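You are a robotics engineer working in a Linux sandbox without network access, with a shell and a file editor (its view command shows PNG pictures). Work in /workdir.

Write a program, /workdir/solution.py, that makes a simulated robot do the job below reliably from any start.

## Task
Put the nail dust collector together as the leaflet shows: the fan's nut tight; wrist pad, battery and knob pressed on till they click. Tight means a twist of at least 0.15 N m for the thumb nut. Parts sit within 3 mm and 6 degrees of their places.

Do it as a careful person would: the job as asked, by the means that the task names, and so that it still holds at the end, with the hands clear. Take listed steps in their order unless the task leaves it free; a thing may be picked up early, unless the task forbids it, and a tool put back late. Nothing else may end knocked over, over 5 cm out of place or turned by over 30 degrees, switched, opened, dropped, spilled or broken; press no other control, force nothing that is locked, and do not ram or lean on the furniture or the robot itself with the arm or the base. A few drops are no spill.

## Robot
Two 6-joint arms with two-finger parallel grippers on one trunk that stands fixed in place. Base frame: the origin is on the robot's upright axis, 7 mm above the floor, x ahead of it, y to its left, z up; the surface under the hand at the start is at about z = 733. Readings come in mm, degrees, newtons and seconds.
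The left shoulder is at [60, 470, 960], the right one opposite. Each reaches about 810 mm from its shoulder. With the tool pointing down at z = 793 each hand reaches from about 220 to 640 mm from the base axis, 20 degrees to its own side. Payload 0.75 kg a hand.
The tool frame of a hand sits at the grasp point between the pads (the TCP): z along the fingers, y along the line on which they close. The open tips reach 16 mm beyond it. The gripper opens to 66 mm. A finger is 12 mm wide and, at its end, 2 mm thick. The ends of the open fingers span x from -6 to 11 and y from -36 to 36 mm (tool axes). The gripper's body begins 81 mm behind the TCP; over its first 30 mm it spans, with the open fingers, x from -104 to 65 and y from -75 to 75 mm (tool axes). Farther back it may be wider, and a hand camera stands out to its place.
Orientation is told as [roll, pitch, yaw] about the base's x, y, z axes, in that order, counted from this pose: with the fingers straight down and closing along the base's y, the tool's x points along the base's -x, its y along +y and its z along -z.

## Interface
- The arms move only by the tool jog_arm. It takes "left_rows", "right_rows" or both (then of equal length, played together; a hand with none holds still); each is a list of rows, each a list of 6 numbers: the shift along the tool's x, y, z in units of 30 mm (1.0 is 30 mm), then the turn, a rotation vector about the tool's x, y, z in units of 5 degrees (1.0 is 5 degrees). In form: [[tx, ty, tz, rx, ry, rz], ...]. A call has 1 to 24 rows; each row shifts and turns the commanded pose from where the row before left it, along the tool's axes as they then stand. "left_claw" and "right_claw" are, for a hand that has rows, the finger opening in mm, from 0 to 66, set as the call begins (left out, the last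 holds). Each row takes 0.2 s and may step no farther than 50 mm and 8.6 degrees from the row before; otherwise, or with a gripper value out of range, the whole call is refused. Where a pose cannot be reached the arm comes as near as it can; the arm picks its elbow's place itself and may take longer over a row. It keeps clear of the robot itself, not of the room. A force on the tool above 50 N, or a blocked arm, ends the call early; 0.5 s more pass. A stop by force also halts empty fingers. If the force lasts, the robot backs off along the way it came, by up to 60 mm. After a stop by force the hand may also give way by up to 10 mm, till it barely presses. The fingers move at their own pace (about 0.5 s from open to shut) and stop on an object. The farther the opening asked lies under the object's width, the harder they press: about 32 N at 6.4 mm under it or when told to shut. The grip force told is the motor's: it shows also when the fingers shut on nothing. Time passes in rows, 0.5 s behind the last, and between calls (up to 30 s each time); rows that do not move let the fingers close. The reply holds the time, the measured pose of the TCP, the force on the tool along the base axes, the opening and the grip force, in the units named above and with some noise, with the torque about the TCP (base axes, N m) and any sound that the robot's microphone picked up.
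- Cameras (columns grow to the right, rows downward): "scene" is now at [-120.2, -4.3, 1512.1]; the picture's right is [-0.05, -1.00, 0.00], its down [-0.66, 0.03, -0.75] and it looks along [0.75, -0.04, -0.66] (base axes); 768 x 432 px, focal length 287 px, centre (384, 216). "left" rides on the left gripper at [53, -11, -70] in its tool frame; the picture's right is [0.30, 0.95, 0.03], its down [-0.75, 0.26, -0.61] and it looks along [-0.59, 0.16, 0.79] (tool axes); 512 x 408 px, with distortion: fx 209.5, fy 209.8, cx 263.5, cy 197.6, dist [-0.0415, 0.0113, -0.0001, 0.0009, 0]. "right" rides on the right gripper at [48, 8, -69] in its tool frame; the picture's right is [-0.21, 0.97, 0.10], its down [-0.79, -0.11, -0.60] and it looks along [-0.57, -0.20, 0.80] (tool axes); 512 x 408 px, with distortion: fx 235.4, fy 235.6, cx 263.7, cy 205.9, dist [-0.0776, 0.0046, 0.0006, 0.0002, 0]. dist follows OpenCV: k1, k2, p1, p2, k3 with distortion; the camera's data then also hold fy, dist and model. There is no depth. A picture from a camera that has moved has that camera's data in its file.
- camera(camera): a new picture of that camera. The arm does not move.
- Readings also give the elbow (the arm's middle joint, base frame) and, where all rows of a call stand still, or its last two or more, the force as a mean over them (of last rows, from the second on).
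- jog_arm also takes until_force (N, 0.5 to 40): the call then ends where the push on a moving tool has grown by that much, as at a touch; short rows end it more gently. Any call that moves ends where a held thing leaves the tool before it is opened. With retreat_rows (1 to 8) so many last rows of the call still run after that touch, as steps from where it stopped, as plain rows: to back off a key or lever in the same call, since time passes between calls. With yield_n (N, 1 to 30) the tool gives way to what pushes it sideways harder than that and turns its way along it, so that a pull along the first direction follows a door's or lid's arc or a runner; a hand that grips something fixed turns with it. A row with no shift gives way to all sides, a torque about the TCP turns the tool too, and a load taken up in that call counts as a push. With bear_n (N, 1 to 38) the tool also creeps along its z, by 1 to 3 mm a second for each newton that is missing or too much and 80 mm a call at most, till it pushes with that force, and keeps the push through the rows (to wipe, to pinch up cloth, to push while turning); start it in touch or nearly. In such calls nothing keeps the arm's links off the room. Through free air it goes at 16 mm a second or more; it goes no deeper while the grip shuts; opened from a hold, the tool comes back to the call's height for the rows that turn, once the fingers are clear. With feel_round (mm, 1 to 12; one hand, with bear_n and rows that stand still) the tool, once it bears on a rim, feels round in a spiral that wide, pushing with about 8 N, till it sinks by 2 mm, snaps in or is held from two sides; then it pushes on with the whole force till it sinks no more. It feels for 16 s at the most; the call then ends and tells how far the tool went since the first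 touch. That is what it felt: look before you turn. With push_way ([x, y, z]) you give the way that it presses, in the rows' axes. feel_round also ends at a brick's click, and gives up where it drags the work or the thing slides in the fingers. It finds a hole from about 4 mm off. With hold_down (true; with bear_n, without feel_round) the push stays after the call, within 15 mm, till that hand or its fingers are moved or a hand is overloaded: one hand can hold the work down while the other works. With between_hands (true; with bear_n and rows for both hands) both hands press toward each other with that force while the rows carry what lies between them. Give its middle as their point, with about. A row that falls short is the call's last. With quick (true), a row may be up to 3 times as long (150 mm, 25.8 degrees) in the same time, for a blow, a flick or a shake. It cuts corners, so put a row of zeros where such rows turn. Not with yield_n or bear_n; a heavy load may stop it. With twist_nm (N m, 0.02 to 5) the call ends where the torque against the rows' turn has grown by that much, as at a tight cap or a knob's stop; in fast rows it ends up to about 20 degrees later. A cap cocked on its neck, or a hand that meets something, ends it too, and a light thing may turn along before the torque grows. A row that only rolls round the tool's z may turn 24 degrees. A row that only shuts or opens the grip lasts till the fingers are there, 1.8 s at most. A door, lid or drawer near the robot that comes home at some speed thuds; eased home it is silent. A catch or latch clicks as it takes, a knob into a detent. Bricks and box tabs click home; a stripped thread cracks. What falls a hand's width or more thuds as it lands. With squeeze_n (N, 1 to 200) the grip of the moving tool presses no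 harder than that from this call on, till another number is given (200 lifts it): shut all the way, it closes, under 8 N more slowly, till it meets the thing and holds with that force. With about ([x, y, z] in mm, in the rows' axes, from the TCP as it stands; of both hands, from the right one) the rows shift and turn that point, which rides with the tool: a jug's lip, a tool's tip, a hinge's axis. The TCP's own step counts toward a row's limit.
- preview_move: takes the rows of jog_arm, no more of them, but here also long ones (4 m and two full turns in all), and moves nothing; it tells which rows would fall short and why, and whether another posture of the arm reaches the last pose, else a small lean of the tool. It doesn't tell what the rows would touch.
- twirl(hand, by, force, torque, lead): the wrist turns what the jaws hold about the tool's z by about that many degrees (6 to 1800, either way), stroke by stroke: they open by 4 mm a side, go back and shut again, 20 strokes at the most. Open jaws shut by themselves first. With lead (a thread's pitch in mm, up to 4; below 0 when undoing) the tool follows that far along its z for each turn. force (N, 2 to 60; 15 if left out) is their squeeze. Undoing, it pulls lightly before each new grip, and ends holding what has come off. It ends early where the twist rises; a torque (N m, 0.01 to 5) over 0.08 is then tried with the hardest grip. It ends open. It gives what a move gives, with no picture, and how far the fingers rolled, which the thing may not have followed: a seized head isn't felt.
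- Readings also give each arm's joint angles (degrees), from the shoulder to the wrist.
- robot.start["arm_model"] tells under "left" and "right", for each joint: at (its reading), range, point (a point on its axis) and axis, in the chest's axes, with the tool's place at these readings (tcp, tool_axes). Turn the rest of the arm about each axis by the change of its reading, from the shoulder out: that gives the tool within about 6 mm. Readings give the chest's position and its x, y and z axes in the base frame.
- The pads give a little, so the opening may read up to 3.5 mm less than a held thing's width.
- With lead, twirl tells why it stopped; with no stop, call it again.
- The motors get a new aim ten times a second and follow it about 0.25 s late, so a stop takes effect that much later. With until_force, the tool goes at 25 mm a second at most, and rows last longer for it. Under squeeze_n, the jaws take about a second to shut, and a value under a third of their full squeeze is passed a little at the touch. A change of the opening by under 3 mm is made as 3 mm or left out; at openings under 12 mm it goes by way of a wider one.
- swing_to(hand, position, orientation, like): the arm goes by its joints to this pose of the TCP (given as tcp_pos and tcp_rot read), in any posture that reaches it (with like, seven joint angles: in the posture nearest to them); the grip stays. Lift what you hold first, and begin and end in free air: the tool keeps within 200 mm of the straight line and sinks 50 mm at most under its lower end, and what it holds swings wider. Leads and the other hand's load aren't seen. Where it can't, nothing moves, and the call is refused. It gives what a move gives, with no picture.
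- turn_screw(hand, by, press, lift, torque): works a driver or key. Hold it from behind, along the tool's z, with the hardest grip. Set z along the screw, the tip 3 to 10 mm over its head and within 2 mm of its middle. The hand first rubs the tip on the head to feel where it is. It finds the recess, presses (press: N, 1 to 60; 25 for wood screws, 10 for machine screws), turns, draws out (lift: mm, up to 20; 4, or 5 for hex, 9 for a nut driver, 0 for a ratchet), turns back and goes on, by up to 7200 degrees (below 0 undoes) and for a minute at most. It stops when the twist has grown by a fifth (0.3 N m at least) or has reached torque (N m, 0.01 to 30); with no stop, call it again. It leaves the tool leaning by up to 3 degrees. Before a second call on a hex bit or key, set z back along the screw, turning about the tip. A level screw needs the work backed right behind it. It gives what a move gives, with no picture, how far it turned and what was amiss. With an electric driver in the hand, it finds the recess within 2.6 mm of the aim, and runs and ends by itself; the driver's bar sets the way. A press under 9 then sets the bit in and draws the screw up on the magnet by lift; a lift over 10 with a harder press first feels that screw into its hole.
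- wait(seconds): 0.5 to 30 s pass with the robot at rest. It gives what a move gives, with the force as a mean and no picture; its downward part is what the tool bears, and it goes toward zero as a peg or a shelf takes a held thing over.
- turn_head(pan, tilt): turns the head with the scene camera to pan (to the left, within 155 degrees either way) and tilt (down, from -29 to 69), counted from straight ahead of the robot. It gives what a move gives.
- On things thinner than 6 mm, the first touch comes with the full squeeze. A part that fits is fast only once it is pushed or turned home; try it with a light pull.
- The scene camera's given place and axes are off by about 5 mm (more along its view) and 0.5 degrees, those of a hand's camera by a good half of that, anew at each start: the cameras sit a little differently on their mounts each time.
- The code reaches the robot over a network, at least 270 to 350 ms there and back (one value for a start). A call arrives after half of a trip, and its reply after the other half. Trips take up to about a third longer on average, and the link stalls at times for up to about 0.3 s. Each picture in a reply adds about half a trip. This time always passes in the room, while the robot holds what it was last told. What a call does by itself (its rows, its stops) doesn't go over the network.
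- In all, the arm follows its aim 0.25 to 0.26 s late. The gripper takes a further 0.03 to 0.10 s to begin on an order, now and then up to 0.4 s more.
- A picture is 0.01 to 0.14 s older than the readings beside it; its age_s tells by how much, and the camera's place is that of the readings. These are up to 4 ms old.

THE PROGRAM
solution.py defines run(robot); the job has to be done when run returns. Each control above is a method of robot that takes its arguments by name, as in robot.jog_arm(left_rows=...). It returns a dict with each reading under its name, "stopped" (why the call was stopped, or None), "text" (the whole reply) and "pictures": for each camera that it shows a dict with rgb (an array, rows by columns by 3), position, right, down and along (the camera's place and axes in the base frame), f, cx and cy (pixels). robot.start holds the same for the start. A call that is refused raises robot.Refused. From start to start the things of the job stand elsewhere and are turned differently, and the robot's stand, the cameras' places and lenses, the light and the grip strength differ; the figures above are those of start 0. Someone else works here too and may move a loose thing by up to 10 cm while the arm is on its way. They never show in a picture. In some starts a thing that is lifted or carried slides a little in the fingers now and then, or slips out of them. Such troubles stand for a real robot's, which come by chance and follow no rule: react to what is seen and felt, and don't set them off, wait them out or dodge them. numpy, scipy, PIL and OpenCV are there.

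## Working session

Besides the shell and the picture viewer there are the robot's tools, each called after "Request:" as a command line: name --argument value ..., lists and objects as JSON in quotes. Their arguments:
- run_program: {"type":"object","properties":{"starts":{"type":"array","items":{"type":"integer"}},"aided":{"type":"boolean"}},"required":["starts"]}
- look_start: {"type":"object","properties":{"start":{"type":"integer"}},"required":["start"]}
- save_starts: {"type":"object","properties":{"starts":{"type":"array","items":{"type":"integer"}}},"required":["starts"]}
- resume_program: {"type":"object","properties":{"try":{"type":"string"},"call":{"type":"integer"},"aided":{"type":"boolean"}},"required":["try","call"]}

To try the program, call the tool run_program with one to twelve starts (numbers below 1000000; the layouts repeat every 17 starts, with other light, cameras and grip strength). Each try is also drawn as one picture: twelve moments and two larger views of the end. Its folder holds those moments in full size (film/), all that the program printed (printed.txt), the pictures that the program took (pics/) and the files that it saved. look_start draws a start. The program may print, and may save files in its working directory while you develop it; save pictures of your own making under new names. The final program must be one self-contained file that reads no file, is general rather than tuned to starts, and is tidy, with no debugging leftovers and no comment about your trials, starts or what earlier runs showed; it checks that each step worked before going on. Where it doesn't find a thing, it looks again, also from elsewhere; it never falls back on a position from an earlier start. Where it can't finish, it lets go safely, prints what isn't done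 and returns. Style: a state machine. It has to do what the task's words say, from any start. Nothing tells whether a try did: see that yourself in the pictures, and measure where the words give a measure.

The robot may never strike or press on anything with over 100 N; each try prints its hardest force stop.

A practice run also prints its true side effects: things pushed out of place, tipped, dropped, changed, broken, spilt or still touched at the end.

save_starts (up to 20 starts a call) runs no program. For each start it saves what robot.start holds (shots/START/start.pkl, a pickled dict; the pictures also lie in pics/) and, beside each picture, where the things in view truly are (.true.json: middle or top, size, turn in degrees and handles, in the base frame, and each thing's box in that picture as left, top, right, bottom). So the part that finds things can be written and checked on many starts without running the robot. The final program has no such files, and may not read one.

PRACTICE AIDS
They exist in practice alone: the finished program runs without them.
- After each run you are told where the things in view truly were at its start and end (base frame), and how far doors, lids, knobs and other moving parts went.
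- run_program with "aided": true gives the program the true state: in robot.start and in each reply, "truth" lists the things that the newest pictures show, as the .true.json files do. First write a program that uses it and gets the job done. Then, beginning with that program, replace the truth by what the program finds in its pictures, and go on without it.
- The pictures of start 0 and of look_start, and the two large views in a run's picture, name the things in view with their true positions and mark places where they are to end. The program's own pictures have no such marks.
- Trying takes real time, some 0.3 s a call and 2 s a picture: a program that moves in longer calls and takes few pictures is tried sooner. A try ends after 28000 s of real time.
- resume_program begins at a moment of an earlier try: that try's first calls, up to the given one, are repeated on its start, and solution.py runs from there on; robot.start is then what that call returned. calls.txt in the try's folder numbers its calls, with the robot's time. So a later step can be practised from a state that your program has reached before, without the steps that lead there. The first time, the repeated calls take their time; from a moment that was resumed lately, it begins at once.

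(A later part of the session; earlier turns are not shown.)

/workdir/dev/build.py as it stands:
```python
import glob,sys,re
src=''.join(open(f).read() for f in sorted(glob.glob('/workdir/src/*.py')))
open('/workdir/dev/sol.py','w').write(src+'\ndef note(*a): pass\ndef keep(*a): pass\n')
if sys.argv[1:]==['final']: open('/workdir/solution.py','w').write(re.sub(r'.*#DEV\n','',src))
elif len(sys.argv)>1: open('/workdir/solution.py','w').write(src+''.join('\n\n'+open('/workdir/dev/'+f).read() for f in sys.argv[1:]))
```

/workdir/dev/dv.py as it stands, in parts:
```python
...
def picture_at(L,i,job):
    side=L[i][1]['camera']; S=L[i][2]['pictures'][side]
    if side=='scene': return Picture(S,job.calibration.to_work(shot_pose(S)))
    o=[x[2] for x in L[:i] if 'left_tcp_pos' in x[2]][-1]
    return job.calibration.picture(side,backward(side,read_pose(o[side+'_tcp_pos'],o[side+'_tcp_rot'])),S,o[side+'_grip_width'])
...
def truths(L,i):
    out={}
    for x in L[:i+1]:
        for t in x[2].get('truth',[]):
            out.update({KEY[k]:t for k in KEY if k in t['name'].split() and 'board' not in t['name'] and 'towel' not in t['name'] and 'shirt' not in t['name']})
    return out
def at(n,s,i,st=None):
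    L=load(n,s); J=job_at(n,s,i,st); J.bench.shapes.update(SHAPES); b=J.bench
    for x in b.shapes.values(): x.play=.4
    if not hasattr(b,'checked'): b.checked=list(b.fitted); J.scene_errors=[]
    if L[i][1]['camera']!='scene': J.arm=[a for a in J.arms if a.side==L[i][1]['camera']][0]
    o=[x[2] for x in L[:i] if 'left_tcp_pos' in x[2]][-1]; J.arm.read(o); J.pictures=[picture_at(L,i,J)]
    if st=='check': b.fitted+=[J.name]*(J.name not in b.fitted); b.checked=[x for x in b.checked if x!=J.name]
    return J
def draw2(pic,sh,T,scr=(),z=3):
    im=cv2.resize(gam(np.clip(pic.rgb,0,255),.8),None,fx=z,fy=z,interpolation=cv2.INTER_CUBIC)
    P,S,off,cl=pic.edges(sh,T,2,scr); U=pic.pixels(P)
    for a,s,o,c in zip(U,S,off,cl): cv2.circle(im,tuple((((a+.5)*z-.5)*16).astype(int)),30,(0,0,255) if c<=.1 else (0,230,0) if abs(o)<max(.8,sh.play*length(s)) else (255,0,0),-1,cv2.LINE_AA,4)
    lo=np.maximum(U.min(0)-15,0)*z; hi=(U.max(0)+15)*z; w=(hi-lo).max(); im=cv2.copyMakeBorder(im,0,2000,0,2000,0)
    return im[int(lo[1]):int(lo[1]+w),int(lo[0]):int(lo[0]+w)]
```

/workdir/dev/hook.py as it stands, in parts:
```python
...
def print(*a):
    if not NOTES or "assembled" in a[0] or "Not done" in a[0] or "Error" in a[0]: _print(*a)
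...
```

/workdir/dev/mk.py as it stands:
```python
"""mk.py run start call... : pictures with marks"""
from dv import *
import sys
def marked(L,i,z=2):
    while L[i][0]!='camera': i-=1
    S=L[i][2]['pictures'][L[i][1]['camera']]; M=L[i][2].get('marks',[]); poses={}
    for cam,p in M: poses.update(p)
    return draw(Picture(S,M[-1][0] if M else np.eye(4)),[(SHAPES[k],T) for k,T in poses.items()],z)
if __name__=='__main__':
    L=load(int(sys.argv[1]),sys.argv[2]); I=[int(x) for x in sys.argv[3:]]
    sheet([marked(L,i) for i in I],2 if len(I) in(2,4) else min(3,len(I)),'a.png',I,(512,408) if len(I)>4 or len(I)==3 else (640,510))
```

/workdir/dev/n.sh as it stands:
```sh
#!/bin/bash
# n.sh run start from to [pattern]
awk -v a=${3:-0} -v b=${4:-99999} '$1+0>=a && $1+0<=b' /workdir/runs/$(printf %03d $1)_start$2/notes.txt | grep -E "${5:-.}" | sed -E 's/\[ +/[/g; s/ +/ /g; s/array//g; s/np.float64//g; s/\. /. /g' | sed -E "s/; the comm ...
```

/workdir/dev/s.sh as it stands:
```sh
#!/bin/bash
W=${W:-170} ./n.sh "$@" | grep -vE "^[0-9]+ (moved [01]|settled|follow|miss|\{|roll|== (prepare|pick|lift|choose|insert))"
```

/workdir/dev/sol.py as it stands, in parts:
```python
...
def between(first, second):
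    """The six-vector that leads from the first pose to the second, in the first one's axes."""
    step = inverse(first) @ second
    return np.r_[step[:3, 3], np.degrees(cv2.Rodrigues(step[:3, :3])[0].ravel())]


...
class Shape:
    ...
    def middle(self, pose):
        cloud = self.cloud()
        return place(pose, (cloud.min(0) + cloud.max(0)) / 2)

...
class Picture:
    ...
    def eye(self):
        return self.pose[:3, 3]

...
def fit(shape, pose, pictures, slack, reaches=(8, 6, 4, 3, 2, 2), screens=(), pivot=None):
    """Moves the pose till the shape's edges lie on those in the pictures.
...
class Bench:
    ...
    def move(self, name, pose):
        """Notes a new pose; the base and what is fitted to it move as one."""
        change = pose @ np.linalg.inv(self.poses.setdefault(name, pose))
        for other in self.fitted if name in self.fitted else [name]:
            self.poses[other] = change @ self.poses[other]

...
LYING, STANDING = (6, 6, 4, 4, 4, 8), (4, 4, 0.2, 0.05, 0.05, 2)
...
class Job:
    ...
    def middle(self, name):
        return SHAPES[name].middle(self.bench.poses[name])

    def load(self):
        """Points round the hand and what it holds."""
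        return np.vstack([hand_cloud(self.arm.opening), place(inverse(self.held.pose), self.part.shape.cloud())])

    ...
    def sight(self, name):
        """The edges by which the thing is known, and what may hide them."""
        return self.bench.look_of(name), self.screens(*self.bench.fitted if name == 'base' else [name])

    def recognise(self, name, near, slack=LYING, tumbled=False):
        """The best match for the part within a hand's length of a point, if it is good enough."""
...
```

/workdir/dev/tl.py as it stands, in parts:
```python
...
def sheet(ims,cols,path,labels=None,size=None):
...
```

```bash
cd /workdir/dev && python build.py >/dev/null && cat > q8.py <<'E'
from dv import *
sol.note=lambda *a:None; sol.keep=lambda *a:None
L=load(47,123)
for a,b in ((499,503),(519,521),(536,538),(548,550),(564,574)):
    J=at(47,123,a,'find'); n='pad'
    m1=J.recognise(n,J.middle(n),LYING,True); p1=J.pictures[0]
    J.bench.move(n,m1.pose)
    p2=picture_at(L,b,J); J.pictures=[p1,p2]
    m2=J.recognise(n,J.middle(n))
    sh,scr=J.sight(n)
    print(a,b,truths(L,b)['pad'])
    for m in (m1,m2):
        j=fit(sh,m.pose,[p1,p2],LYING,screens=scr)
        each=[fit(sh,m.pose,[p],LYING,screens=scr) for p in (p1,p2)]
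        tight=[fit(sh,j.pose,[p],(1.5,1.5,1.5,.3,.3,.5),(3,2,2),screens=scr) for p in (p1,p2)]
        print('  ',between(np.eye(4),m.pose),'joint %.2f %d'%j[1:3],'each',['%.2f %d'%e[1:3] for e in each],'tight',['%.2f %d'%e[1:3] for e in tight],between(each[0].pose,each[1].pose))
    if a==499:
        sheet([draw2(p,sh,fit(sh,m.pose,[p],LYING,screens=scr).pose,scr,4) for m in (m1,m2) for p in (p1,p2)],2,'a.png',[0,1,2,3],(600,600))
E
python q8.py
```

```text
499 503 {'name': 'pink wrist pad', 'centre': [266.0, 340.0, 756.0], 'size': [114.0, 27.0, 31.0], 'yaw': -59.0, 'tilt': 0, 'foot_top_z': [740.0, 771.0]}
   [286.61 353.66  12.32  63.01 -33.22 -53.7 ] joint 0.60 163 each ['0.79 83', '0.60 80'] tight ['0.78 83', '0.47 80'] [-0.7   1.47  1.78 -1.92 -0.25  0.95]
   [269.34 343.04   1.08   0.47  -0.11 120.24] joint 0.64 132 each ['0.52 66', '0.77 66'] tight ['0.57 66', '0.73 66'] [ 0.14  1.1   1.85 -0.03  0.48 -0.36]
519 521 {'name': 'pink wrist pad', 'centre': [266.0, 340.0, 756.0], 'size': [114.0, 27.0, 31.0], 'yaw': -59.0, 'tilt': 0, 'foot_top_z': [740.0, 771.0]}
   [287.45 352.68  21.66  64.26 -36.51 -51.23] joint 0.59 165 each ['0.70 85', '0.64 80'] tight ['0.71 85', '0.50 80'] [-0.89 -1.4   1.85 -0.01  0.06 -1.15]
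   [269.37 343.13   0.91   0.    -0.   120.29] joint 0.65 124 each ['0.55 62', '0.79 66'] tight ['0.52 58', '0.79 66'] [ 0.35  1.02  1.49 -0.22 -0.63 -0.09]
536 538 {'name': 'pink wrist pad', 'centre': [266.0, 340.0, 756.0], 'size': [114.0, 27.0, 31.0], 'yaw': -59.0, 'tilt': 0, 'foot_top_z': [740.0, 771.0]}
   [287.42 352.52  16.72  62.31 -36.08 -51.53] joint 0.62 164 each ['0.75 85', '0.59 80'] tight ['0.69 85', '0.50 80'] [-1.78 -2.55  0.27 -1.2   0.15 -1.78]
   [269.24 343.09   1.08   0.    -0.   120.18] joint 0.62 124 each ['0.52 66', '0.80 66'] tight ['0.56 58', '0.83 66'] [ 0.31  1.15  1.93 -0.49  0.34 -0.37]
548 550 {'name': 'pink wrist pad', 'centre': [266.0, 340.0, 756.0], 'size': [114.0, 27.0, 31.0], 'yaw': -59.0, 'tilt': 0, 'foot_top_z': [740.0, 771.0]}
   [287.19 353.49  24.97  66.88 -37.07 -51.65] joint 0.42 167 each ['0.74 85', '0.53 82'] tight ['0.61 85', '0.55 82'] [ 0.38 -1.95  2.48  0.34  0.01  0.35]
   [269.17 343.27   1.27   0.31  -0.3  120.31] joint 0.63 132 each ['0.55 66', '0.75 66'] tight ['0.51 66', '0.72 66'] [ 0.48  0.97  1.72 -0.23  1.26 -0.26]
564 574 {'name': 'pink wrist pad', 'centre': [266.0, 340.0, 756.0], 'size': [114.0, 27.0, 31.0], 'yaw': -59.0, 'tilt': 0, 'foot_top_z': [740.0, 771.0]}
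   [286.96 352.55  18.7   63.62 -37.74 -50.44] joint 0.65 164 each ['0.75 85', '0.54 80'] tight ['0.73 84', '0.47 80'] [-0.8  -0.77  1.12  0.2  -1.06 -0.09]
   [269.4  342.97   0.61   0.    -0.   120.13] joint 0.65 132 each ['0.51 62', '0.77 66'] tight ['0.53 58', '0.77 66'] [-0.01  0.62  1.18 -0.17 -0.14 -0.67]
```

View /workdir/pics/a.png

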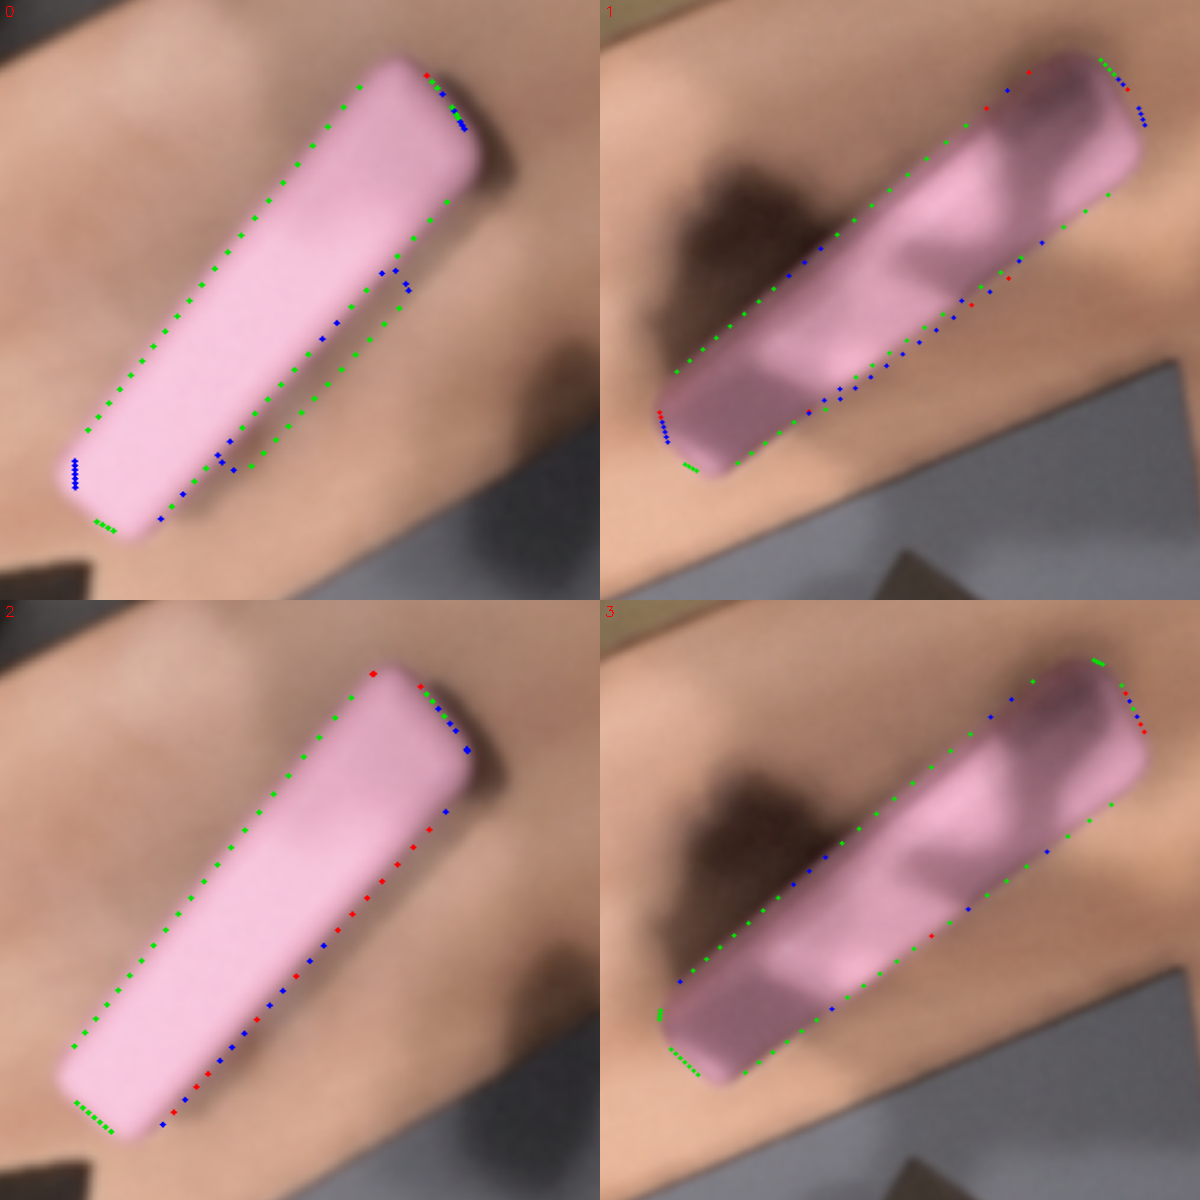

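```bash
cd /workdir/src && cat g_bench.py
```

```text
# ---------------------------------------------------------------- the bench

def hand_cloud(opening):
    """Points on the fingers, and round the gripper's body, its camera and the wrist with some room to spare."""
    sections = np.array(FINGER)[::-1]
    finger = [(np.interp(z, sections[:, 0], sections[:, i]), np.interp(z, sections[:, 0], sections[:, j]) + opening / 2, z)
              for z in (TIP, 4, -8, -20, -32, -48, -64) for i in (1, 2) for j in (3, 4)]
    return np.vstack([finger, np.multiply(finger, (1, -1, 1)), lattice((-110, -80, -118), (70, 80, -75), 45),
                      lattice((35, -35, -55), (72, 35, -55), 40), lattice((-45, -45, -240), (45, 45, -160), 90)])


def shutting_cloud(width, play):
    """Points on the hand when it is open round that width, and on the way that its fingertips take as they shut."""
    opening = min(66.0, width + play)
    way = lattice((PAD_MIDDLE - PAD_HALF, width / 2 + 2, TIP), (PAD_MIDDLE + PAD_HALF, opening / 2, TIP), 6)
    return np.vstack([hand_cloud(opening), way, way * (1, -1, 1)])


def hand_shape(opening):
    """Boxes round the fingers, the gripper's body, its camera and the wrist."""
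    finger = hand_cloud(opening)[:28].reshape(7, 4, 3)
    pieces = [np.vstack(finger[i:i + 2]) * (1, side, 1) for i in range(6) for side in (-1, 1)]
    return Shape(*[Box(piece.min(0), piece.max(0)) for piece in pieces], Box((-104, -75, -118), (65, 75, -70)),
                 Box((35, -35, -80), (72, 35, -55)), Box((-45, -45, -240), (45, 45, -118)))


def lying(name, rest):
    """The stance of a part that may lie on the table or on a board."""
    return [(shift(z=0.0 if name == 'base' else BOARD / 2) @ rest.pose, rest.period)]


def opened(mask, size):
    """The mask without what is narrower than so many cells."""
    return cv2.morphologyEx(mask.astype(np.uint8), cv2.MORPH_OPEN, np.ones((size, size))) > 0


class Bench:
    """Where the things are, and where the table is free."""
    LOW, HIGH, PITCH = np.array([200.0, -700.0]), np.array([840.0, 700.0]), 4.0

    def __init__(self):
        self.shapes, self.poses = dict(SHAPES), {}
        self.fitted = []  # the base and what is on it
        self.checked = ['base']  # those of them that are known to sit right
        self.overview = None  # the newest picture of the scene camera

    def move(self, name, pose):
        """Notes a new pose; the base and what is fitted to it move as one."""
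        change = pose @ np.linalg.inv(self.poses.setdefault(name, pose))
        for other in self.fitted if name in self.fitted else [name]:
            self.poses[other] = change @ self.poses[other]

    def look_of(self, name):
        """The shape by which a thing is known; for the base, that is the firm parts of the collector."""
        if name != 'base' or len(self.fitted) < 2:
            return SHAPES[name]
        pieces, covers = [], []
        for piece in self.fitted:
            firm = piece in self.checked and (piece in ('base', 'duct') or PARTS[piece].hold == 'click')
            (pieces if firm else covers).append((SHAPES[piece], inverse(self.poses['base']) @ self.poses[piece]))
        return Assembly(pieces, covers)

    def loose(self):
        return [name for name in PARTS if name in self.poses and name not in self.fitted]

    def others(self, *names):
        return [(self.shapes[name], pose) for name, pose in self.poses.items() if name not in names]

    def clearance(self, frames, cloud, *ignored):
        """For each frame, how far the cloud placed there stays from the table and from the things."""
        points = cloud @ frames[:, :3, :3].swapaxes(1, 2) + frames[:, None, :3, 3]
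        least = np.minimum(5 * (points[..., 2].min(1) + HEIGHT_DOUBT), 40)
        for shape, pose in self.others(*ignored):
            corners = place(pose, shape.cloud())
            near = ((points > corners.min(0) - 40) & (points < corners.max(0) + 40)).all(2)
            np.minimum.at(least, np.nonzero(near)[0], shape.distance(place(inverse(pose), points[near])))
        return least

    def depth(self, frame, cloud, *ignored):
        """How far the cloud can sink before it meets something."""
        depths = np.arange(0, 400, 2.0)
        return depths[np.argmax(self.clearance(np.array([shift(z=-depth) @ frame for depth in depths]), cloud, *ignored) < 3)]

    def bears(self, name, pose):
        """Whether the part could rest like that: not in the base, and about as low as on a bare table or against something."""
        shape = SHAPES[name]
        points, tallest = place(pose, shape.cloud()), max(place(rest.pose, shape.cloud())[:, 2].max() for rest in PARTS[name].rests)
        if (np.abs(place(inverse(self.poses['base']), points)) < (96, 70, 10)).all(1).any():
            return False
        return points[:, 2].max() < tallest + 35 or any(
            other.distance(place(inverse(at), points)).min() < 20 for other, at in self.others(name, 'wall', *BOARDS))

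    def surface(self, name):
        """Raises a thing that seems to lie in the table or in a board."""
        floor = BOARD * any(self.sample(self.footprint(board), SHAPES[name].middle(self.poses[name])) for board in BOARDS)
        self.move(name, shift(z=max(floor - 1 - place(self.poses[name], SHAPES[name].cloud())[:, 2].min(), 0)) @ self.poses[name])

    def candidates(self, name, screens):
        """Poses at which the overview seems to show the thing, best first, leaving out what the screens explain."""
        shape, eye, found = self.look_of(name), self.overview.eye, []
        blobs = self.specks if name in ('nut', 'knob') else self.things
        for rest, y in itertools.product(PARTS[name].rests, (-430, 0, 430)):
            for score, pose in search(self.overview, shape, lying(name, rest), (520, y), (290, 225), 12):
                inner = (place(pose, shape.cloud()) + shape.middle(pose)) / 2
                ground = inner - (inner - eye) * ((inner[:, 2] - BOARD) / (inner[:, 2] - eye[2]))[:, None]
                taken = [screen.hides(place(inverse(at), ground), place(inverse(at), eye)) for screen, at in screens]
                if np.mean(np.any(taken, 0)) < 0.5 and self.sample(self.beyond, pose[:3, 3]) < 190:
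                    match = fit(shape, pose, [self.overview], (8, 8, 0.1, 0.1, 0.1, 6), (3, 2, 2))
                    outlying = max(pose[0, 3] - self.poses['leaflet'][0, 3] + 80, 0) / 250 + self.sample(self.beyond, pose[:3, 3]) / 600
                    found.append((score + 0.3 * (match.share + self.sample(blobs, ground).mean()) - outlying, match.pose))
        return [pose for _, pose in sorted(found, key=lambda item: -item[0])]

    def changes(self, earlier, tools):
        """Points on the table or the collector where the overview differs from an earlier one, but for the parked hands."""
        new, old = (picture.plan_view(self.LOW, self.HIGH, self.PITCH, 10)[0] for picture in (self.overview, earlier))
        changed = opened(length(new - old - np.median(new - old, (0, 1))) > 0.3, 3) & (self.beyond < 190)
        for tool in tools:
            changed &= ~self.cells_under(self.shadow(place(tool, hand_cloud(66))), 8)
        points = []
        for cell in cv2.connectedComponentsWithStats(cv2.dilate(changed.astype(np.uint8), np.ones((5, 5))))[3][1:]:
            ground = np.r_[self.LOW + self.PITCH * cell[::-1], 10]
            ray = np.linspace(ground + (self.overview.eye - ground) / 6, ground, 20)
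            gaps = [SHAPES[name].distance(place(inverse(self.poses[name]), ray)) for name in self.fitted]
            points.append(ray[np.argmax(np.min([ray[:, 2], *gaps], 0) < 11)])
        return points

    def survey(self):
        """Seeks everything in the overview."""
        self.poses = {name: self.poses[name] for name in self.fitted}
        self.poses.update({name: self.find_board(name) for name in BOARDS}, trunk=np.eye(4), leaflet=self.find_leaflet())
        self.map_surfaces()
        if self.fitted:
            self.follow_collector()
        for name in ('base', 'yellow filter', 'teal filter', 'duct', 'pad', 'battery', 'nut', 'grille', 'rotor', 'knob'):
            found = [] if name in self.poses else self.candidates(name, self.others())
            if found:
                self.poses[name] = found[0]
        self.map_clutter()
        self.map_wall()
        keep(self.overview.pose, {name: pose for name, pose in self.poses.items() if name in SHAPES})  #DEV

    def collector_matches(self):
        """Matches for the collector in the overview; the first is that at its known place."""
        return [fit(self.look_of('base'), pose, [self.overview], (8, 8, 0.1, 0.1, 0.1, 3), (4, 3, 2, 2))
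                for pose in [self.poses['base']] + self.candidates('base', self.others(*self.fitted))[:3]]

    def follow_collector(self):
        """Moves the collector if the overview shows it clearly better somewhere else."""
        matches = self.collector_matches()
        best = max(matches, key=lambda match: match.share)
        note('follow', [round(m.share, 2) for m in matches], between(self.poses['base'], best.pose))  #DEV
        if best.share > max(0.55, matches[0].share + 0.08) and length(between(self.poses['base'], best.pose)) > 15:
            self.move('base', best.pose)

    def find_board(self, name):
        shape = SHAPES[name]
        guesses = [pose for _, pose in search(self.overview, shape, [(turn(z=-120), 60)], (470, 310 * BOARDS[name]), (140, 200), 4)]
        return max((fit(shape, pose, [self.overview], (30, 30, 0.1, 0.1, 0.1, 8), (4, 3, 2, 2)) for pose in guesses),
                   key=lambda match: match.share * match.count).pose

    def find_leaflet(self):
        shape = SHAPES['leaflet']
        guesses = [pose for y in (-200, 0, 200) for _, pose in search(self.overview, shape, [(turn(z=-125), 70)], (760, y), (170, 110), 2)]
        return max((fit(shape, pose, [self.overview], (30, 30, 3, 0.3, 0.3, 8)) for pose in guesses),
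                   key=lambda match: match.share * match.count).pose

    def map_surfaces(self):
        """Maps how far each cell lies beyond the area that the boards and the leaflet span, and where things cover it."""
        cells = np.argwhere(np.any([self.footprint(name) for name in (*BOARDS, 'leaflet')], 0))[:, ::-1]
        hull = cv2.convexHull(np.vstack([cells, cells * (1, 0)]).astype(np.int32))
        colours, shown = self.overview.plan_view(self.LOW, self.HIGH, self.PITCH, 0)
        self.beyond = cv2.distanceTransform(cv2.fillConvexPoly(np.ones(shown.shape, np.uint8), hull, 0), cv2.DIST_L2, 5) * self.PITCH
        colours = cv2.GaussianBlur(colours, (0, 0), 0.7)
        brightness, hue = colours.mean(2), colours - colours.mean(2, keepdims=True)
        warmth, inside = hue[..., 0] - hue[..., 2], (self.beyond < 40) & (self.footprint('leaflet', True) == 0)
        wood_hue = np.median(hue[inside & (warmth > np.percentile(warmth[inside], 65))], 0)
        slate_hue = np.median(hue[inside & (warmth < np.percentile(warmth[inside], 30))], 0)
        off_wood, off_slate = (length(hue - other) / length(wood_hue - slate_hue) for other in (wood_hue, slate_hue))
        wood = off_wood < np.where(colours[..., 0] > log_colour(235), 0.6, 0.35)  # where red is overexposed, wood looks paler
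        slate = (off_slate < 0.25) & (cv2.morphologyEx(brightness, cv2.MORPH_GRADIENT, np.ones((3, 3))) < 0.1)
        slate &= brightness < np.median(brightness[inside & slate]) + 0.3
        self.things = opened(~(wood | slate) | ~shown, 3)
        self.specks = self.things & ~opened(self.things, 11)
        self.bulky = opened(~wood, 9)

    def map_clutter(self):
        """Puts boxes round whatever else stands at the far side of the table."""
        unknown = opened(self.bulky & ~np.any([self.footprint(name, True) for name in self.poses], 0), 5)
        unknown[:int((self.poses['leaflet'][0, 3] - 70 - self.LOW[0]) / self.PITCH)], unknown[-1] = False, True
        corners = [self.LOW + self.PITCH * np.array([unknown[:, column:column + 14].any(1).argmax(), column])
                   for column in range(0, unknown.shape[1], 14)]
        self.shapes['clutter'] = Shape(*[Box((x + 6, y, 0), (x + 200, y + 14 * self.PITCH, 75)) for x, y in corners])
        self.poses['clutter'] = np.eye(4)

    def map_wall(self):
        """Puts boxes where the table ends at the wall on the right."""
        edges = self.LOW[1] + self.PITCH * (self.bulky & (self.beyond > 100))[:, :self.bulky.shape[1] // 2].sum(1)
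        near, far = np.median(edges[25:65]) - 15, np.median(edges[65:105]) - 15
        self.shapes['wall'] = Shape(Box((260, near - 60, 0), (460, near, 500)), Box((460, far - 60, 0), (900, far, 500)))
        self.poses['wall'] = np.eye(4)

    def sample(self, layer, points):
        cells = np.clip(np.rint((points[..., :2] - self.LOW) / self.PITCH), 0, np.array(layer.shape) - 1).astype(int)
        return layer[cells[..., 0], cells[..., 1]]

    def shadow(self, points):
        """Where on the table the scene camera sees the points."""
        eye = self.overview.eye
        return eye + (points - eye) * (eye[2] / (eye[2] - points[:, 2:]))

    def footprint(self, name, shadow=False):
        """The cells that the thing covers; with shadow, also those that it hides from the scene camera."""
        points = place(self.poses[name], SHAPES[name].cloud())
        return self.cells_under(np.vstack([points, self.shadow(points)]), 6) if shadow else self.cells_under(points, 2)

    def cells_under(self, points, rim):
        hull = cv2.convexHull(np.rint((points[:, :2] - self.LOW) / self.PITCH).astype(np.int32)[:, ::-1].copy())
        cells = np.zeros(((self.HIGH - self.LOW) / self.PITCH).astype(int), np.uint8)
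        return cv2.polylines(cv2.fillConvexPoly(cells, hull, 1), [hull], True, 1, rim) > 0

    def room(self, height, *lifted):
        """For each cell, how far the table (or, at their height, the boards) is free round it once those things are lifted."""
        free = ~self.things
        for name in sorted(self.poses.keys() & {'leaflet', *PARTS}, key=lambda name: name not in lifted):
            free[self.footprint(name, name in lifted)] = name in lifted
        for name in BOARDS:
            for fixture in SHAPES[name].solids[1:]:
                free &= ~self.cells_under(place(self.poses[name], fixture.cloud()), 2)
        free &= (np.any([self.footprint(name) for name in BOARDS], 0) == (height > 0)) & (self.beyond < 85)
        return cv2.distanceTransform(np.pad(free, 1).astype(np.uint8), cv2.DIST_L2, 5)[1:-1, 1:-1] * self.PITCH
```

```bash
cd /workdir/src && cat h_planner.py
```

```text
# ---------------------------------------------------------------- planning

Plan = namedtuple('Plan', 'cost arm grasp skew')
# Where a hand may take a part: to its 'seat', to the 'table', or to a place in the 'air' for the other hand, the taker.
# The cost is that of getting it on from there.
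Stop = namedtuple('Stop', 'kind pose cost taker', defaults=(None,))
# By how much the closing line may be out of true, about the tool's x and the vertical; the part turns as the fingers shut.
SQUARE = (0, 0)
SKEWS = tuple(itertools.product((0, -7, 7, -14, 14, -21, 21), (0, -12, 12, -24, 24, -36, 36, -48, 48)))
TAKING, LEAVING = 19, 9  # by how much the fingers have to open beyond a part's width
RELAY_COST, HANDOVER_COSTS = 6.0, {'pad': 12.0, 'battery': 12.0, 'teal filter': 30.0, 'yellow filter': 30.0}
SMALL_PARTS = ('nut', 'knob', 'battery')
HANDY_PLACES = {(x, side * y) for x, y in ((300, 0), (290, 80), (480, 0), (370, 150), (420, 400), (560, 250)) for side in (-1, 1)}


def remoteness(bases):
    """The cost of working on a base at these poses."""
    near, far = np.sort([length((bases @ shift(*FAN))[..., :2, 3] - shoulder[:2]) for shoulder in SHOULDERS.values()], 0)
    return np.maximum(near - 550, 0) / 30 + np.maximum(far - 580, 0) / 40


def dragged(base, pull):
    """The pose of the base after that pull on its shaft; it trails a little."""
    shaft = place(base, (*FAN, 0))
    return shift(*(shaft + pull)) @ turn(z=np.cross(shaft - base[:3, 3], pull)[2] / 400) @ shift(*-shaft) @ base


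def skewed(grasp, skew, up):
    """The tool's pose in the frame of the part, in which `up` is given too."""
    (lean, twist), pinch = skew, grasp.pose @ PINCH
    return pinch @ turn(*twist * up @ pinch[:3, :3]) @ turn(x=lean) @ shift(z=-abs(lean) * grasp.width / 250) @ inverse(PINCH)


def skew_costs(shape, grasp):
    """The wider the grasp and the larger the part, the less readily it turns."""
    size = length(shape.cloud() - (grasp.pose @ PINCH)[:3, 3]).max()
    return np.square(SKEWS) @ (1 / 50, ((grasp.width + size / 12) / 300) ** 2)


def crowding(givers, taker):
    """For each of the giving hand's grasps, the cost of having the taking hand so near."""
    def gaps(frames, opening, other_opening):
        points = hand_cloud(opening) @ frames[:, :3, :3].swapaxes(1, 2) + frames[:, None, :3, 3]
        return hand_shape(other_opening).distance(points).min(1)

    frames, width = inverse(taker.pose) @ np.array([giver.pose for giver in givers]), max(giver.width for giver in givers)
    gap = np.minimum(gaps(frames, width, taker.width + TAKING), gaps(inverse(frames), taker.width + TAKING, width))
    return np.where(gap > 10, 40 / np.maximum(gap, 10), np.inf)


class Planner:
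    """Chooses arms, grasps, places and paths."""

    def __init__(self, arms, bench):
        self.arms, self.bench = arms, bench

    def tool_costs(self, arm, tools, cloud, *ignored, rise=45, spare=5):
        """The cost of working with the tool at each pose: endless where it is out of reach or would collide."""
        flat = tools.reshape(-1, 4, 4)
        room = np.minimum(leeway(arm.solve(flat)), leeway(arm.solve(shift(z=rise) @ flat)))
        costs, reached = np.full(len(flat), np.inf), room > spare
        if reached.any():
            gap = self.bench.clearance(flat[reached], cloud, *ignored)
            costs[reached] = np.where(gap > 1, 12 / room[reached] + 3 / np.maximum(gap, 1), np.inf)
        return costs.reshape(tools.shape[:-2])

    def grasp_costs(self, arm, name, poses, choices, spare=5, play=TAKING):
        """Costs by pose of the part and grasp."""
        costs = np.zeros((len(poses), len(choices)))
        for width in {grasp.width for grasp in choices}:
            group = [i for i, grasp in enumerate(choices) if grasp.width == width]
            tools = np.reshape(poses, (-1, 1, 4, 4)) @ np.array([choices[i].pose for i in group])
            costs[:, group] = self.tool_costs(arm, tools, shutting_cloud(width, play), name, spare=spare)
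        return costs

    def best_pick(self, name, stops, failed, spare=5):
        """The cheapest way to take the part to one of the stops, unlike the tool poses that have failed if need be."""
        pose, choices, plans = self.bench.poses[name], PARTS[name].grasps, [Plan(np.inf, None, None, SQUARE)]
        variants = [grasp._replace(pose=skewed(grasp, skew, pose[2, :3])) for grasp in choices for skew in SKEWS]
        extras = np.array([grasp.cost + skew_costs(SHAPES[name], grasp) for grasp in choices])
        extras += [[sum(3 * (length(between(tool, pose @ grasp.pose)) < 35) for tool in failed)] for grasp in choices]
        for arm in self.arms if stops else ():
            costs = self.grasp_costs(arm, name, [pose], variants, spare).reshape(extras.shape) + extras
            usable = np.flatnonzero(np.isfinite(costs).any(1))
            if len(usable):
                costs[usable] += self.stop_costs(arm, name, stops, [choices[i] for i in usable], spare).min(0)[:, None]
                grasp, skew = np.unravel_index(costs.argmin(), costs.shape)
                plans.append(Plan(costs.min(), arm, choices[grasp], SKEWS[skew]))
        return min(plans, key=lambda plan: plan.cost)

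    def in_the_way(self, goal):
        """The loose parts that the base would meet on its way to the goal, or that would be hard to take beside it there."""
        def gap(name, base):
            return SHAPES['base'].distance(place(inverse(base) @ self.bench.poses[name], SHAPES[name].cloud())).min()

        start = self.bench.poses['base']
        way = [dragged(start, ((goal - start) @ shift(*FAN))[:3, 3] * share) for share in (0.4, 0.7, 1)]
        return [name for name in self.bench.loose()
                if min(gap(name, base) for base in way) < 2 or name in SMALL_PARTS and gap(name, goal) < 22]

    def base_stops(self):
        """Poses to which the base can be slid and at which a hand can turn the nut, the best first."""
        start, room = self.bench.poses['base'], self.bench.room(0, 'base', *SMALL_PARTS)
        pulls = lattice((300, -180, 0), (520, 180, 0), 10) - start[:3, 3] * (1, 1, 0)
        halfway, poses = (np.array([dragged(start, pull * share) for pull in pulls]) for share in (0.5, 1))
        costs = 30 / (self.margins('base', poses, room) + 3) + 20 / (self.margins('base', halfway, room) + 4)
        costs += remoteness(poses) + length(pulls) / 500
        possible = np.flatnonzero(self.margins('base', poses, self.bench.room(0, 'base', *self.bench.loose())))
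        stops = [Stop('table', poses[i], costs[i] + 3 * len(self.in_the_way(poses[i])) + 4 * (not self.nut_turners(poses[i], 16)))
                 for i in possible if self.nut_turners(poses[i], 11)]
        return sorted(stops, key=lambda stop: stop.cost)[:60]

    def opening(self, name, grasp, tool, least):
        """How wide the fingers can open round the part without coming near anything else."""
        plays = np.linspace(max(29, least + 6), least, 5)
        gaps = np.array([self.bench.clearance(tool[None], shutting_cloud(grasp.width, play), name)[0] for play in plays])
        return min(66.0, grasp.width + plays[np.argmax(gaps > min(6, gaps[-1] - 0.5))])

    def seats(self, name):
        part = PARTS[name]
        return [self.bench.poses[part.host] @ part.seat @ turn(z=yaw) for yaw in part.turns]

    def seatings(self, name):
        """Poses of the part in its guide."""
        return [shift(z=PARTS[name].entry * share) @ seat for seat in self.seats(name)[:4] for share in (0, 0.5, 1)]

    def seat_stops(self, name):
        return [Stop('seat', pose, 0.0) for pose in self.seats(name)]

    def stop_costs(self, arm, name, stops, choices, spare=5):
        """Costs by stop and grasp."""
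        costs = self.grasp_costs(arm, name, [stop.pose for stop in stops], choices, spare=spare, play=LEAVING)
        for row, stop in zip(costs, stops):
            row += stop.cost
            if stop.taker:
                row += np.inf if stop.taker.arm is arm else crowding(choices, stop.taker.grasp)
        return costs

    def best_stop(self, arm, name, stops, held):
        """The best of the stops for the part as it is held, if any can be reached."""
        if not stops:
            return None
        moves = np.abs(arm.solve(np.array([stop.pose for stop in stops]) @ held.pose) - arm.joints).max(1)
        costs = self.stop_costs(arm, name, stops, [held], spare=0.5)[:, 0] + moves / 100
        return stops[costs.argmin()] if np.isfinite(costs.min()) else None

    def margins(self, name, poses, room):
        """For each pose, how much of the surface is free round the part."""
        cloud = place(poses[0], SHAPES[name].cloud())
        corners = cloud[cv2.convexHull(np.rint(cloud[:, :2]).astype(np.int32), returnPoints=False)[:, 0]]
        rim = np.vstack([np.linspace(a, b, int(length(b - a) / 12) + 1, False) for a, b in zip(corners, np.roll(corners, 1, 0))])
        points = place(inverse(poses[0]), np.vstack([rim, (rim[::3] + rim.mean(0)) / 2]))
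        return self.bench.sample(room, points @ poses[:, :3, :3].swapaxes(1, 2) + poses[:, None, :3, 3]).min(1)

    def free_stops(self, name):
        """Free poses for the part on the table or a board, in easy reach of one arm or of both, each with a cost."""
        surfaces = [(self.bench.room(height, name), height, cost) for height, cost in ((0, 0), (BOARD, 1.5))]
        spots, stops = np.array([shift(x, y) for x, y in lattice((270, -480), (660, 480), 15)]), []
        for rest, yaw, (room, height, cost) in itertools.product(PARTS[name].rests, range(0, 360, 20), surfaces):
            poses = spots @ shift(z=height) @ turn(z=yaw) @ rest.pose
            margins = self.margins(name, poses, room)
            poses, costs = poses[margins > 7], cost + 20 / margins[margins > 7]
            for best in {(costs + length(poses[:, :2, 3] - handy) / 80).argmin() for handy in HANDY_PLACES if len(poses)}:
                stops.append(Stop('table', poses[best], costs[best] + rest.cost))
        return stops

    def makeshift_stops(self, name):
        """Any free places on the table, also with the part let go while it still leans; it then falls flat."""
        shape, stops = SHAPES[name], []
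        for stop, lean in itertools.product(self.free_stops(name), np.vstack([np.zeros(3), ring(4) * 20])):
            middle = shift(*shape.middle(stop.pose))
            pose = middle @ turn(*lean) @ inverse(middle) @ stop.pose
            lift = place(stop.pose, shape.cloud())[:, 2].min() - place(pose, shape.cloud())[:, 2].min()
            stops.append(Stop('table', shift(z=lift) @ pose, stop.cost + 40 + length(lean) / 4 + length(pose[:2, 3]) / 50))
        return stops

    def seat_access(self, name):
        """The share of the grasps with which the part can be seated; none if it is the nut and no hand could turn it."""
        costs = [self.stop_costs(arm, name, self.seat_stops(name)[:2], PARTS[name].grasps) for arm in self.arms]
        return np.isfinite(costs).mean() * (name != 'nut' or bool(self.nut_turners(self.bench.poses['base'], 7)))

    def slides_freely(self, name, way):
        start, cloud = self.bench.poses[name], SHAPES[name].cloud()
        others = self.bench.others(*self.bench.fitted if name == 'base' else [name])
        gaps = np.array([[other.distance(place(inverse(at) @ shift(*way * share) @ start, cloud)).min() for other, at in others]
                         for share in np.linspace(0, 1, 7)])
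        return (gaps > np.minimum(gaps[0], 2) - 2).all() and self.bench.sample(self.bench.beyond, start[:3, 3] + way) < 85

    def shifts(self, name):
        """Pairs of the part or the base and a way along which it could slide so that the part can be fitted, the best first."""
        def worth(mover, way):
            start = bench.poses[mover]
            bench.move(mover, shift(*way) @ start)
            pose, flat = bench.poses[name], flattened(shape, bench.poses[name])
            fallen = shift(z=place(pose, shape.cloud())[:, 2].min() - place(flat, shape.cloud())[:, 2].min()) @ flat
            access = self.seat_access(name) * (name in bench.fitted or np.isfinite(self.holding_costs(name, [fallen])).mean())
            trouble = (100 + length(way) + 50 * remoteness(bench.poses['base'])) * (2 if mover == 'base' else 1)
            bench.move(mover, start)
            return access / trouble

        bench, shape, ways = self.bench, SHAPES[name], np.vstack([ring(24) * distance for distance in (25, 50, 80, 120)])
        options = [(worth(mover, way), mover, way) for mover in (name, 'base') for way in ways if self.slides_freely(mover, way)
                   and (mover == 'base' or name not in bench.fitted)]
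        return [option[1:] for option in sorted(options, key=lambda option: -option[0]) if option[0] > 0]

    def shover(self, name):
        """What to push with the shut fingertips to get at the part, with which arm, from which pose, and along which way."""
        tilts = np.vstack([np.zeros(3), ring(8) * 18, ring(12) * 35, ring(16) * 50])
        stances = np.array([turn(*tilt) @ turn(z=yaw) @ turn(y=180) @ shift(-PAD_MIDDLE, 0, -TIP)
                            for tilt in tilts for yaw in range(0, 360, 30)])
        for mover, way in self.shifts(name):
            shape, pose = SHAPES[mover], self.bench.poses[mover]
            middle, pushed = (place(pose, 11 * UP), self.bench.fitted) if mover == 'base' else (shape.middle(pose), [name])
            leads = np.outer(np.arange(150, 0, -2), unit(way))
            lead = leads[np.argmax(shape.distance(place(inverse(pose), middle - leads)) < 14)]
            tools = shift(*middle - lead - UP) @ stances
            tracks = np.array([shift(*(14 * unit(way) + way) * share) @ tools for share in (0.3, 0.65, 1)])
            costs = np.array([self.tool_costs(arm, tools, hand_cloud(0), spare=2)
                              + self.tool_costs(arm, tracks, hand_cloud(0), *pushed, spare=2).max(0) for arm in self.arms])
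            if np.isfinite(costs.min()):
                arm, tool = np.unravel_index(costs.argmin(), costs.shape)
                return mover, self.arms[arm], tools[tool], way
        raise Setback('no hand reaches it')

    def holding_costs(self, name, poses):
        """Costs by arm, pose of the part and grasp."""
        return np.array([self.grasp_costs(arm, name, poses, PARTS[name].grasps, spare=10) for arm in self.arms])

    def meetings(self, name):
        """Poses for the part in free air between the arms."""
        spots = np.array([shift(x, y, 130) for x, y in lattice((330, -90), (450, 90), 30)])
        free = self.bench.clearance(spots, lattice((-90, -150, -60), (90, 150, -60), 30), name)
        spot = spots[np.argmax(free - length(spots[:, :2, 3] - (370, 0)) / 10)]
        return [spot @ shift(z=height) @ turn(z=yaw) @ turn(y=pitch) @ turn(x=roll) for height, yaw, pitch, roll
                in itertools.product((0, 50), range(0, 360, 30), range(-60, 61, 30), range(0, 360, 30))]

    def air_stops(self, name, poses, holds, onward):
        """For each arm and each grasp with which it may give the part, the best meeting with the other arm."""
        choices, stops = PARTS[name].grasps, {}
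        crowded = np.array([crowding(choices, grasp) + grasp.cost for grasp in choices])
        steepness = (np.array(poses)[:, None] @ np.array([grasp.pose for grasp in choices]))[..., 2, 1] ** 2
        for giver, given in itertools.product((0, 1), range(len(choices))):
            taking = holds[1 - giver] + 4 * steepness + onward[1 - giver] + HANDOVER_COSTS[name]
            totals = taking + crowded[:, given] + holds[giver, :, given, None]
            pose, taken = np.unravel_index(totals.argmin(), totals.shape)
            if np.isfinite(totals.min()):
                plan = Plan(taking[pose, taken] + choices[taken].cost, self.arms[1 - giver], choices[taken], SQUARE)
                stops[giver, pose, taken] = Stop('air', poses[pose], plan.cost, plan)
        return list(stops.values())

    def relay_stops(self, name):
        """Places where the part can change from one grasp to another, each with the cost of getting it on to its seat."""
        choices, free, relays = PARTS[name].grasps, self.free_stops(name), []
        meetings = self.meetings(name) if name in HANDOVER_COSTS else []
        resting, aloft = (self.holding_costs(name, poses) for poses in ([stop.pose for stop in free], meetings))
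        for _ in range(3):
            onward = np.array([self.stop_costs(arm, name, self.seat_stops(name) + relays, choices).min(0) for arm in self.arms])
            totals = (resting + onward[:, None] + [grasp.cost for grasp in choices]).min((0, 2)) + RELAY_COST
            relays = [stop._replace(cost=stop.cost + total) for stop, total in zip(free, totals) if np.isfinite(total)]
            relays += self.air_stops(name, meetings, aloft, onward) if meetings else []
        return relays

    def nut_turners(self, base, spare=5):
        """The arms that can stand upright over the shaft, the one with most leeway first."""
        tools = base @ shift(*FAN, 62) @ np.array([turn(z=yaw) @ turn(y=180) for yaw in (0, 120, 240)])
        room = {arm: leeway(arm.solve(tools)).max() for arm in self.arms}
        return sorted((arm for arm in room if room[arm] > spare), key=room.get, reverse=True)

    def presser(self, name, point):
        """The arm and the tool's pose, as upright as can be, that put the shut fingertips on the point."""
        tilts, yaws = lattice((-40, 0), (40, 355), 5).T
        tools = np.array([shift(*point) @ turn(z=yaw) @ turn(y=180 + tilt) @ shift(-PAD_MIDDLE + PAD_HALF * np.clip(tilt / 10, -1, 1), 0, -TIP)
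                          for tilt, yaw in zip(tilts, yaws)])
        costs = np.array([self.tool_costs(arm, tools, hand_cloud(0), name, rise=30) + (tilts / 20) ** 2 for arm in self.arms])
        if not np.isfinite(costs.min()):
            raise Setback('no hand reaches it')
        arm, tool = np.unravel_index(costs.argmin(), costs.shape)
        return self.arms[arm], tools[tool]

    def base_too_far(self):
        """Whether no hand could turn the nut, or the base could stand much handier."""
        base = self.bench.poses['base']
        return not self.nut_turners(base, 9) or any(stop.cost < remoteness(base) - 0.5 for stop in self.base_stops())

    def viewpoints(self, arm, point, distance, sideways=0.0, slant=0, rolls=range(-150, 151, 30), tilt=0, cant=0):
        """Costs and joint angles, the cheapest first, of poses from which the hand camera has the point in free view."""
        aimed = shift(*point) @ turn(z=bearing(point - SHOULDERS[arm.side])) @ turn(x=cant)
        tools = np.array([aimed @ turn(y=180 - lean) @ turn(z=roll) @ shift(0.2 * distance - 37, sideways, -distance)
                          for lean in range(tilt, 70, 5) for roll in rolls])
        joints = arm.solve(tools)
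        slants = arccos(unit((tools @ (50, 0, -70, 1))[:, :3] - point)[:, 2])
        costs = self.tool_costs(arm, tools, hand_cloud(66), rise=0) + ((slants - slant) / 20) ** 2 + np.abs(joints - arm.joints).max(1) / 200
        costs[self.bench.clearance(tools, hand_cloud(66)) < 22] = np.inf
        return [(costs[i], joints[i]) for i in costs.argsort() if np.isfinite(costs[i])]

    def route(self, arm, start, goal, cloud, *ignored):
        """Waypoints between two sets of joint angles, raised and drawn in as needed, and the room that they have to spare."""
        lift, tuck, best = np.array([0, -1, 0, 0, 1, 0]), np.array([0, -1, 1.8, 0, -0.8, 0]), (-np.inf, None)
        for first, last, middle in sorted(itertools.product((0, 4, 9, 15), (0, 4, 9, 15), (0, 15, 35)), key=sum):
            corners = [start + lift * first, (start + goal + lift * (first + last)) / 2 + tuck * middle, goal + lift * last]
            corners = [np.clip(joints, *JOINT_RANGE) for joints in corners] + [goal]
            track = np.vstack([np.linspace(a, b, int(np.abs((b - a) / (2, 2, 3, 6, 6, 9)).max()) + 2)
                               for a, b in zip([start] + corners, corners)])
            tools = np.array([arm.calibration.tool(arm.side, joints) for joints in track])
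            gaps = self.bench.clearance(tools, cloud, *ignored)
            away = [length((tools - end)[:, :3, 3]) + 40 * length((tools - end)[:, :3, 0]) for end in tools[[0, -1]]]
            wanted = np.minimum(32, np.minimum(gaps[0] + 0.4 * away[0], gaps[-1] + 0.4 * away[1]) - 3)
            best = max(best, ((gaps - wanted).min(), corners), key=lambda option: option[0])
            if best[0] >= 0:
                break
        return best

    def path(self, arm, goal, cloud, *ignored):
        """Waypoints to the goal's joint angles that keep the cloud round the tool clear, if need be by way of home."""
        spare, waypoints = self.route(arm, arm.joints, goal, cloud, *ignored)
        note('path', spare) if spare < 0 else None  #DEV
        if spare < -15:
            (first, back), (second, out) = (self.route(arm, *ends, cloud, *ignored) for ends in ((arm.joints, arm.home), (arm.home, goal)))
            note('path via home', first, second)  #DEV
            spare, waypoints = max((spare, waypoints), (min(first, second), back + out), key=lambda option: option[0])
        if spare < -22:
            raise Setback('no clear path')
        return waypoints
```

```bash
cd /workdir/dev && W=170 ./s.sh 47 123 760 900 | grep -v "recognise pad 0\.[0-4]" | head -70
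```

```text
765 recognise pad 0.57 66 66 [290.8 355.3 20.5 81.2 -46.1 -46.1] moved 716.20 False
778 reconsider 0.49 None
778 track pad 0.57 0.71 37 all 0.70 36 [-5.5 -1.3 -2.1 -0.2 0.6 0.1]
778 near right board 0.75 134 [-1.9 0.6 -1.3 0 0 -0.3]
778 near battery 0.66 75 [-1.9 3.3 1. -2.6 0 0 ]
778 relay 14.51 Counter({'table': 655, 'air': 120, 'seat': 2})
778 plan 14.51 right tilt 0.62 skew (7, -24) at [40 0 32.2]
778 path -3.01
782 track pad 0.30 0.33 43 all 0.50 78 [0.9 0.3 -2. 0.2 -0.6 -0.1]
782 SETBACK it is not where it was
782 == recover pad right
788 == find pad right
790 recognise pad 0.59 34 66 [461.6 -111.6 0 0 0 0.1] moved 4.30 True
793 recognise pad 0.73 83 83 [287.2 353.2 14. 65.6 -32. -54.7] moved 23.08 True
796 reconsider 0.64 None
796 track pad 0.65 0.73 32 all 0.75 30 [-18.6 -3.9 -1.8 0 0 0 ]
796 near right board 0.78 148 [-2.1 0.7 -1.3 0 0 -0.3]
796 near battery 0.85 62 [5.3 -1.8 -0.3 0 -1. 0 ]
796 relay 29.33 Counter({'table': 637, 'air': 120, 'seat': 2})
796 plan 29.33 right tilt 20.00 skew (-14, -36) at [49.3 0 31.8]
796 path -8.42
799 track pad 0.00 1.00 30 all 0.99 30 [-1.2 14.8 2.1 0 0 8.2]
802 track pad hidden 0
803 SETBACK it is not in the fingers
803 == recover pad right
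805 path -8.95
807 == find pad right
809 recognise pad 0.54 60 78 [415.9 -166.4 153. -34.2 -15.2 90.7] moved 99.38 True
813 recognise pad 0.64 53 78 [298.2 -52.3 178. 39.2 33.7 91.4] moved 36.65 True
815 recognise pad 0.58 47 80 [398.3 -152. 133.7 30.7 50.7 77.6] moved 95.20 True
818 recognise pad 0.74 85 85 [287.1 353.9 15.8 67.5 -31.6 -55.4] moved 21.66 True
820 reconsider 0.03 None
820 track pad 0.05 0.28 87 all 0.28 87 [4.6 15.5 -6.7 36.7 -4.8 12.7]
824 recognise pad 0.60 57 100 [381.3 31.6 79. 128.3 4.7 12. ] moved 74.22 True
826 recognise pad -0.18 0 69 [422.3 3.9 -2.4 -24.4 31.8 14.4] moved 116.13 True
828 recognise pad 0.69 86 86 [495.1 -95.7 155.8 22.4 17.1 163.4] moved 49.99 True
830 recognise pad 0.59 66 66 [269.3 342.5 0.1 0 0 120.1] moved 5.82 True
832 reconsider 0.51 None
832 track pad 0.29 0.67 50 all 0.66 50 [10.6 -2.5 13.9 -38.4 -4.7 -6. ]
832 near right board 0.52 128 [-3.6 -0.4 0.4 0 0 -0.2]
832 near battery 0.85 124 [3.6 -2.4 0.2 0 -0.6 0 ]
832 relay inf Counter({'table': 621, 'air': 120, 'seat': 2})
832 == shove pad left
834 track base 0.16 0.16 288 all 0.16 289 [-1.8 -0.2 0 0 0 3. ]
834 recognise base 0.41 291 409 [387.6 -11.5 3.8 0 0 95.6] moved 18.89 False
834 SETBACK the collector is not where it was
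834 == recover pad left
838 == report pad left
838 cpu 755.30
```

```bash
cd /workdir/dev && python mk.py 47 123 778 790 799 809 828 832
```

```text
(no output)
```

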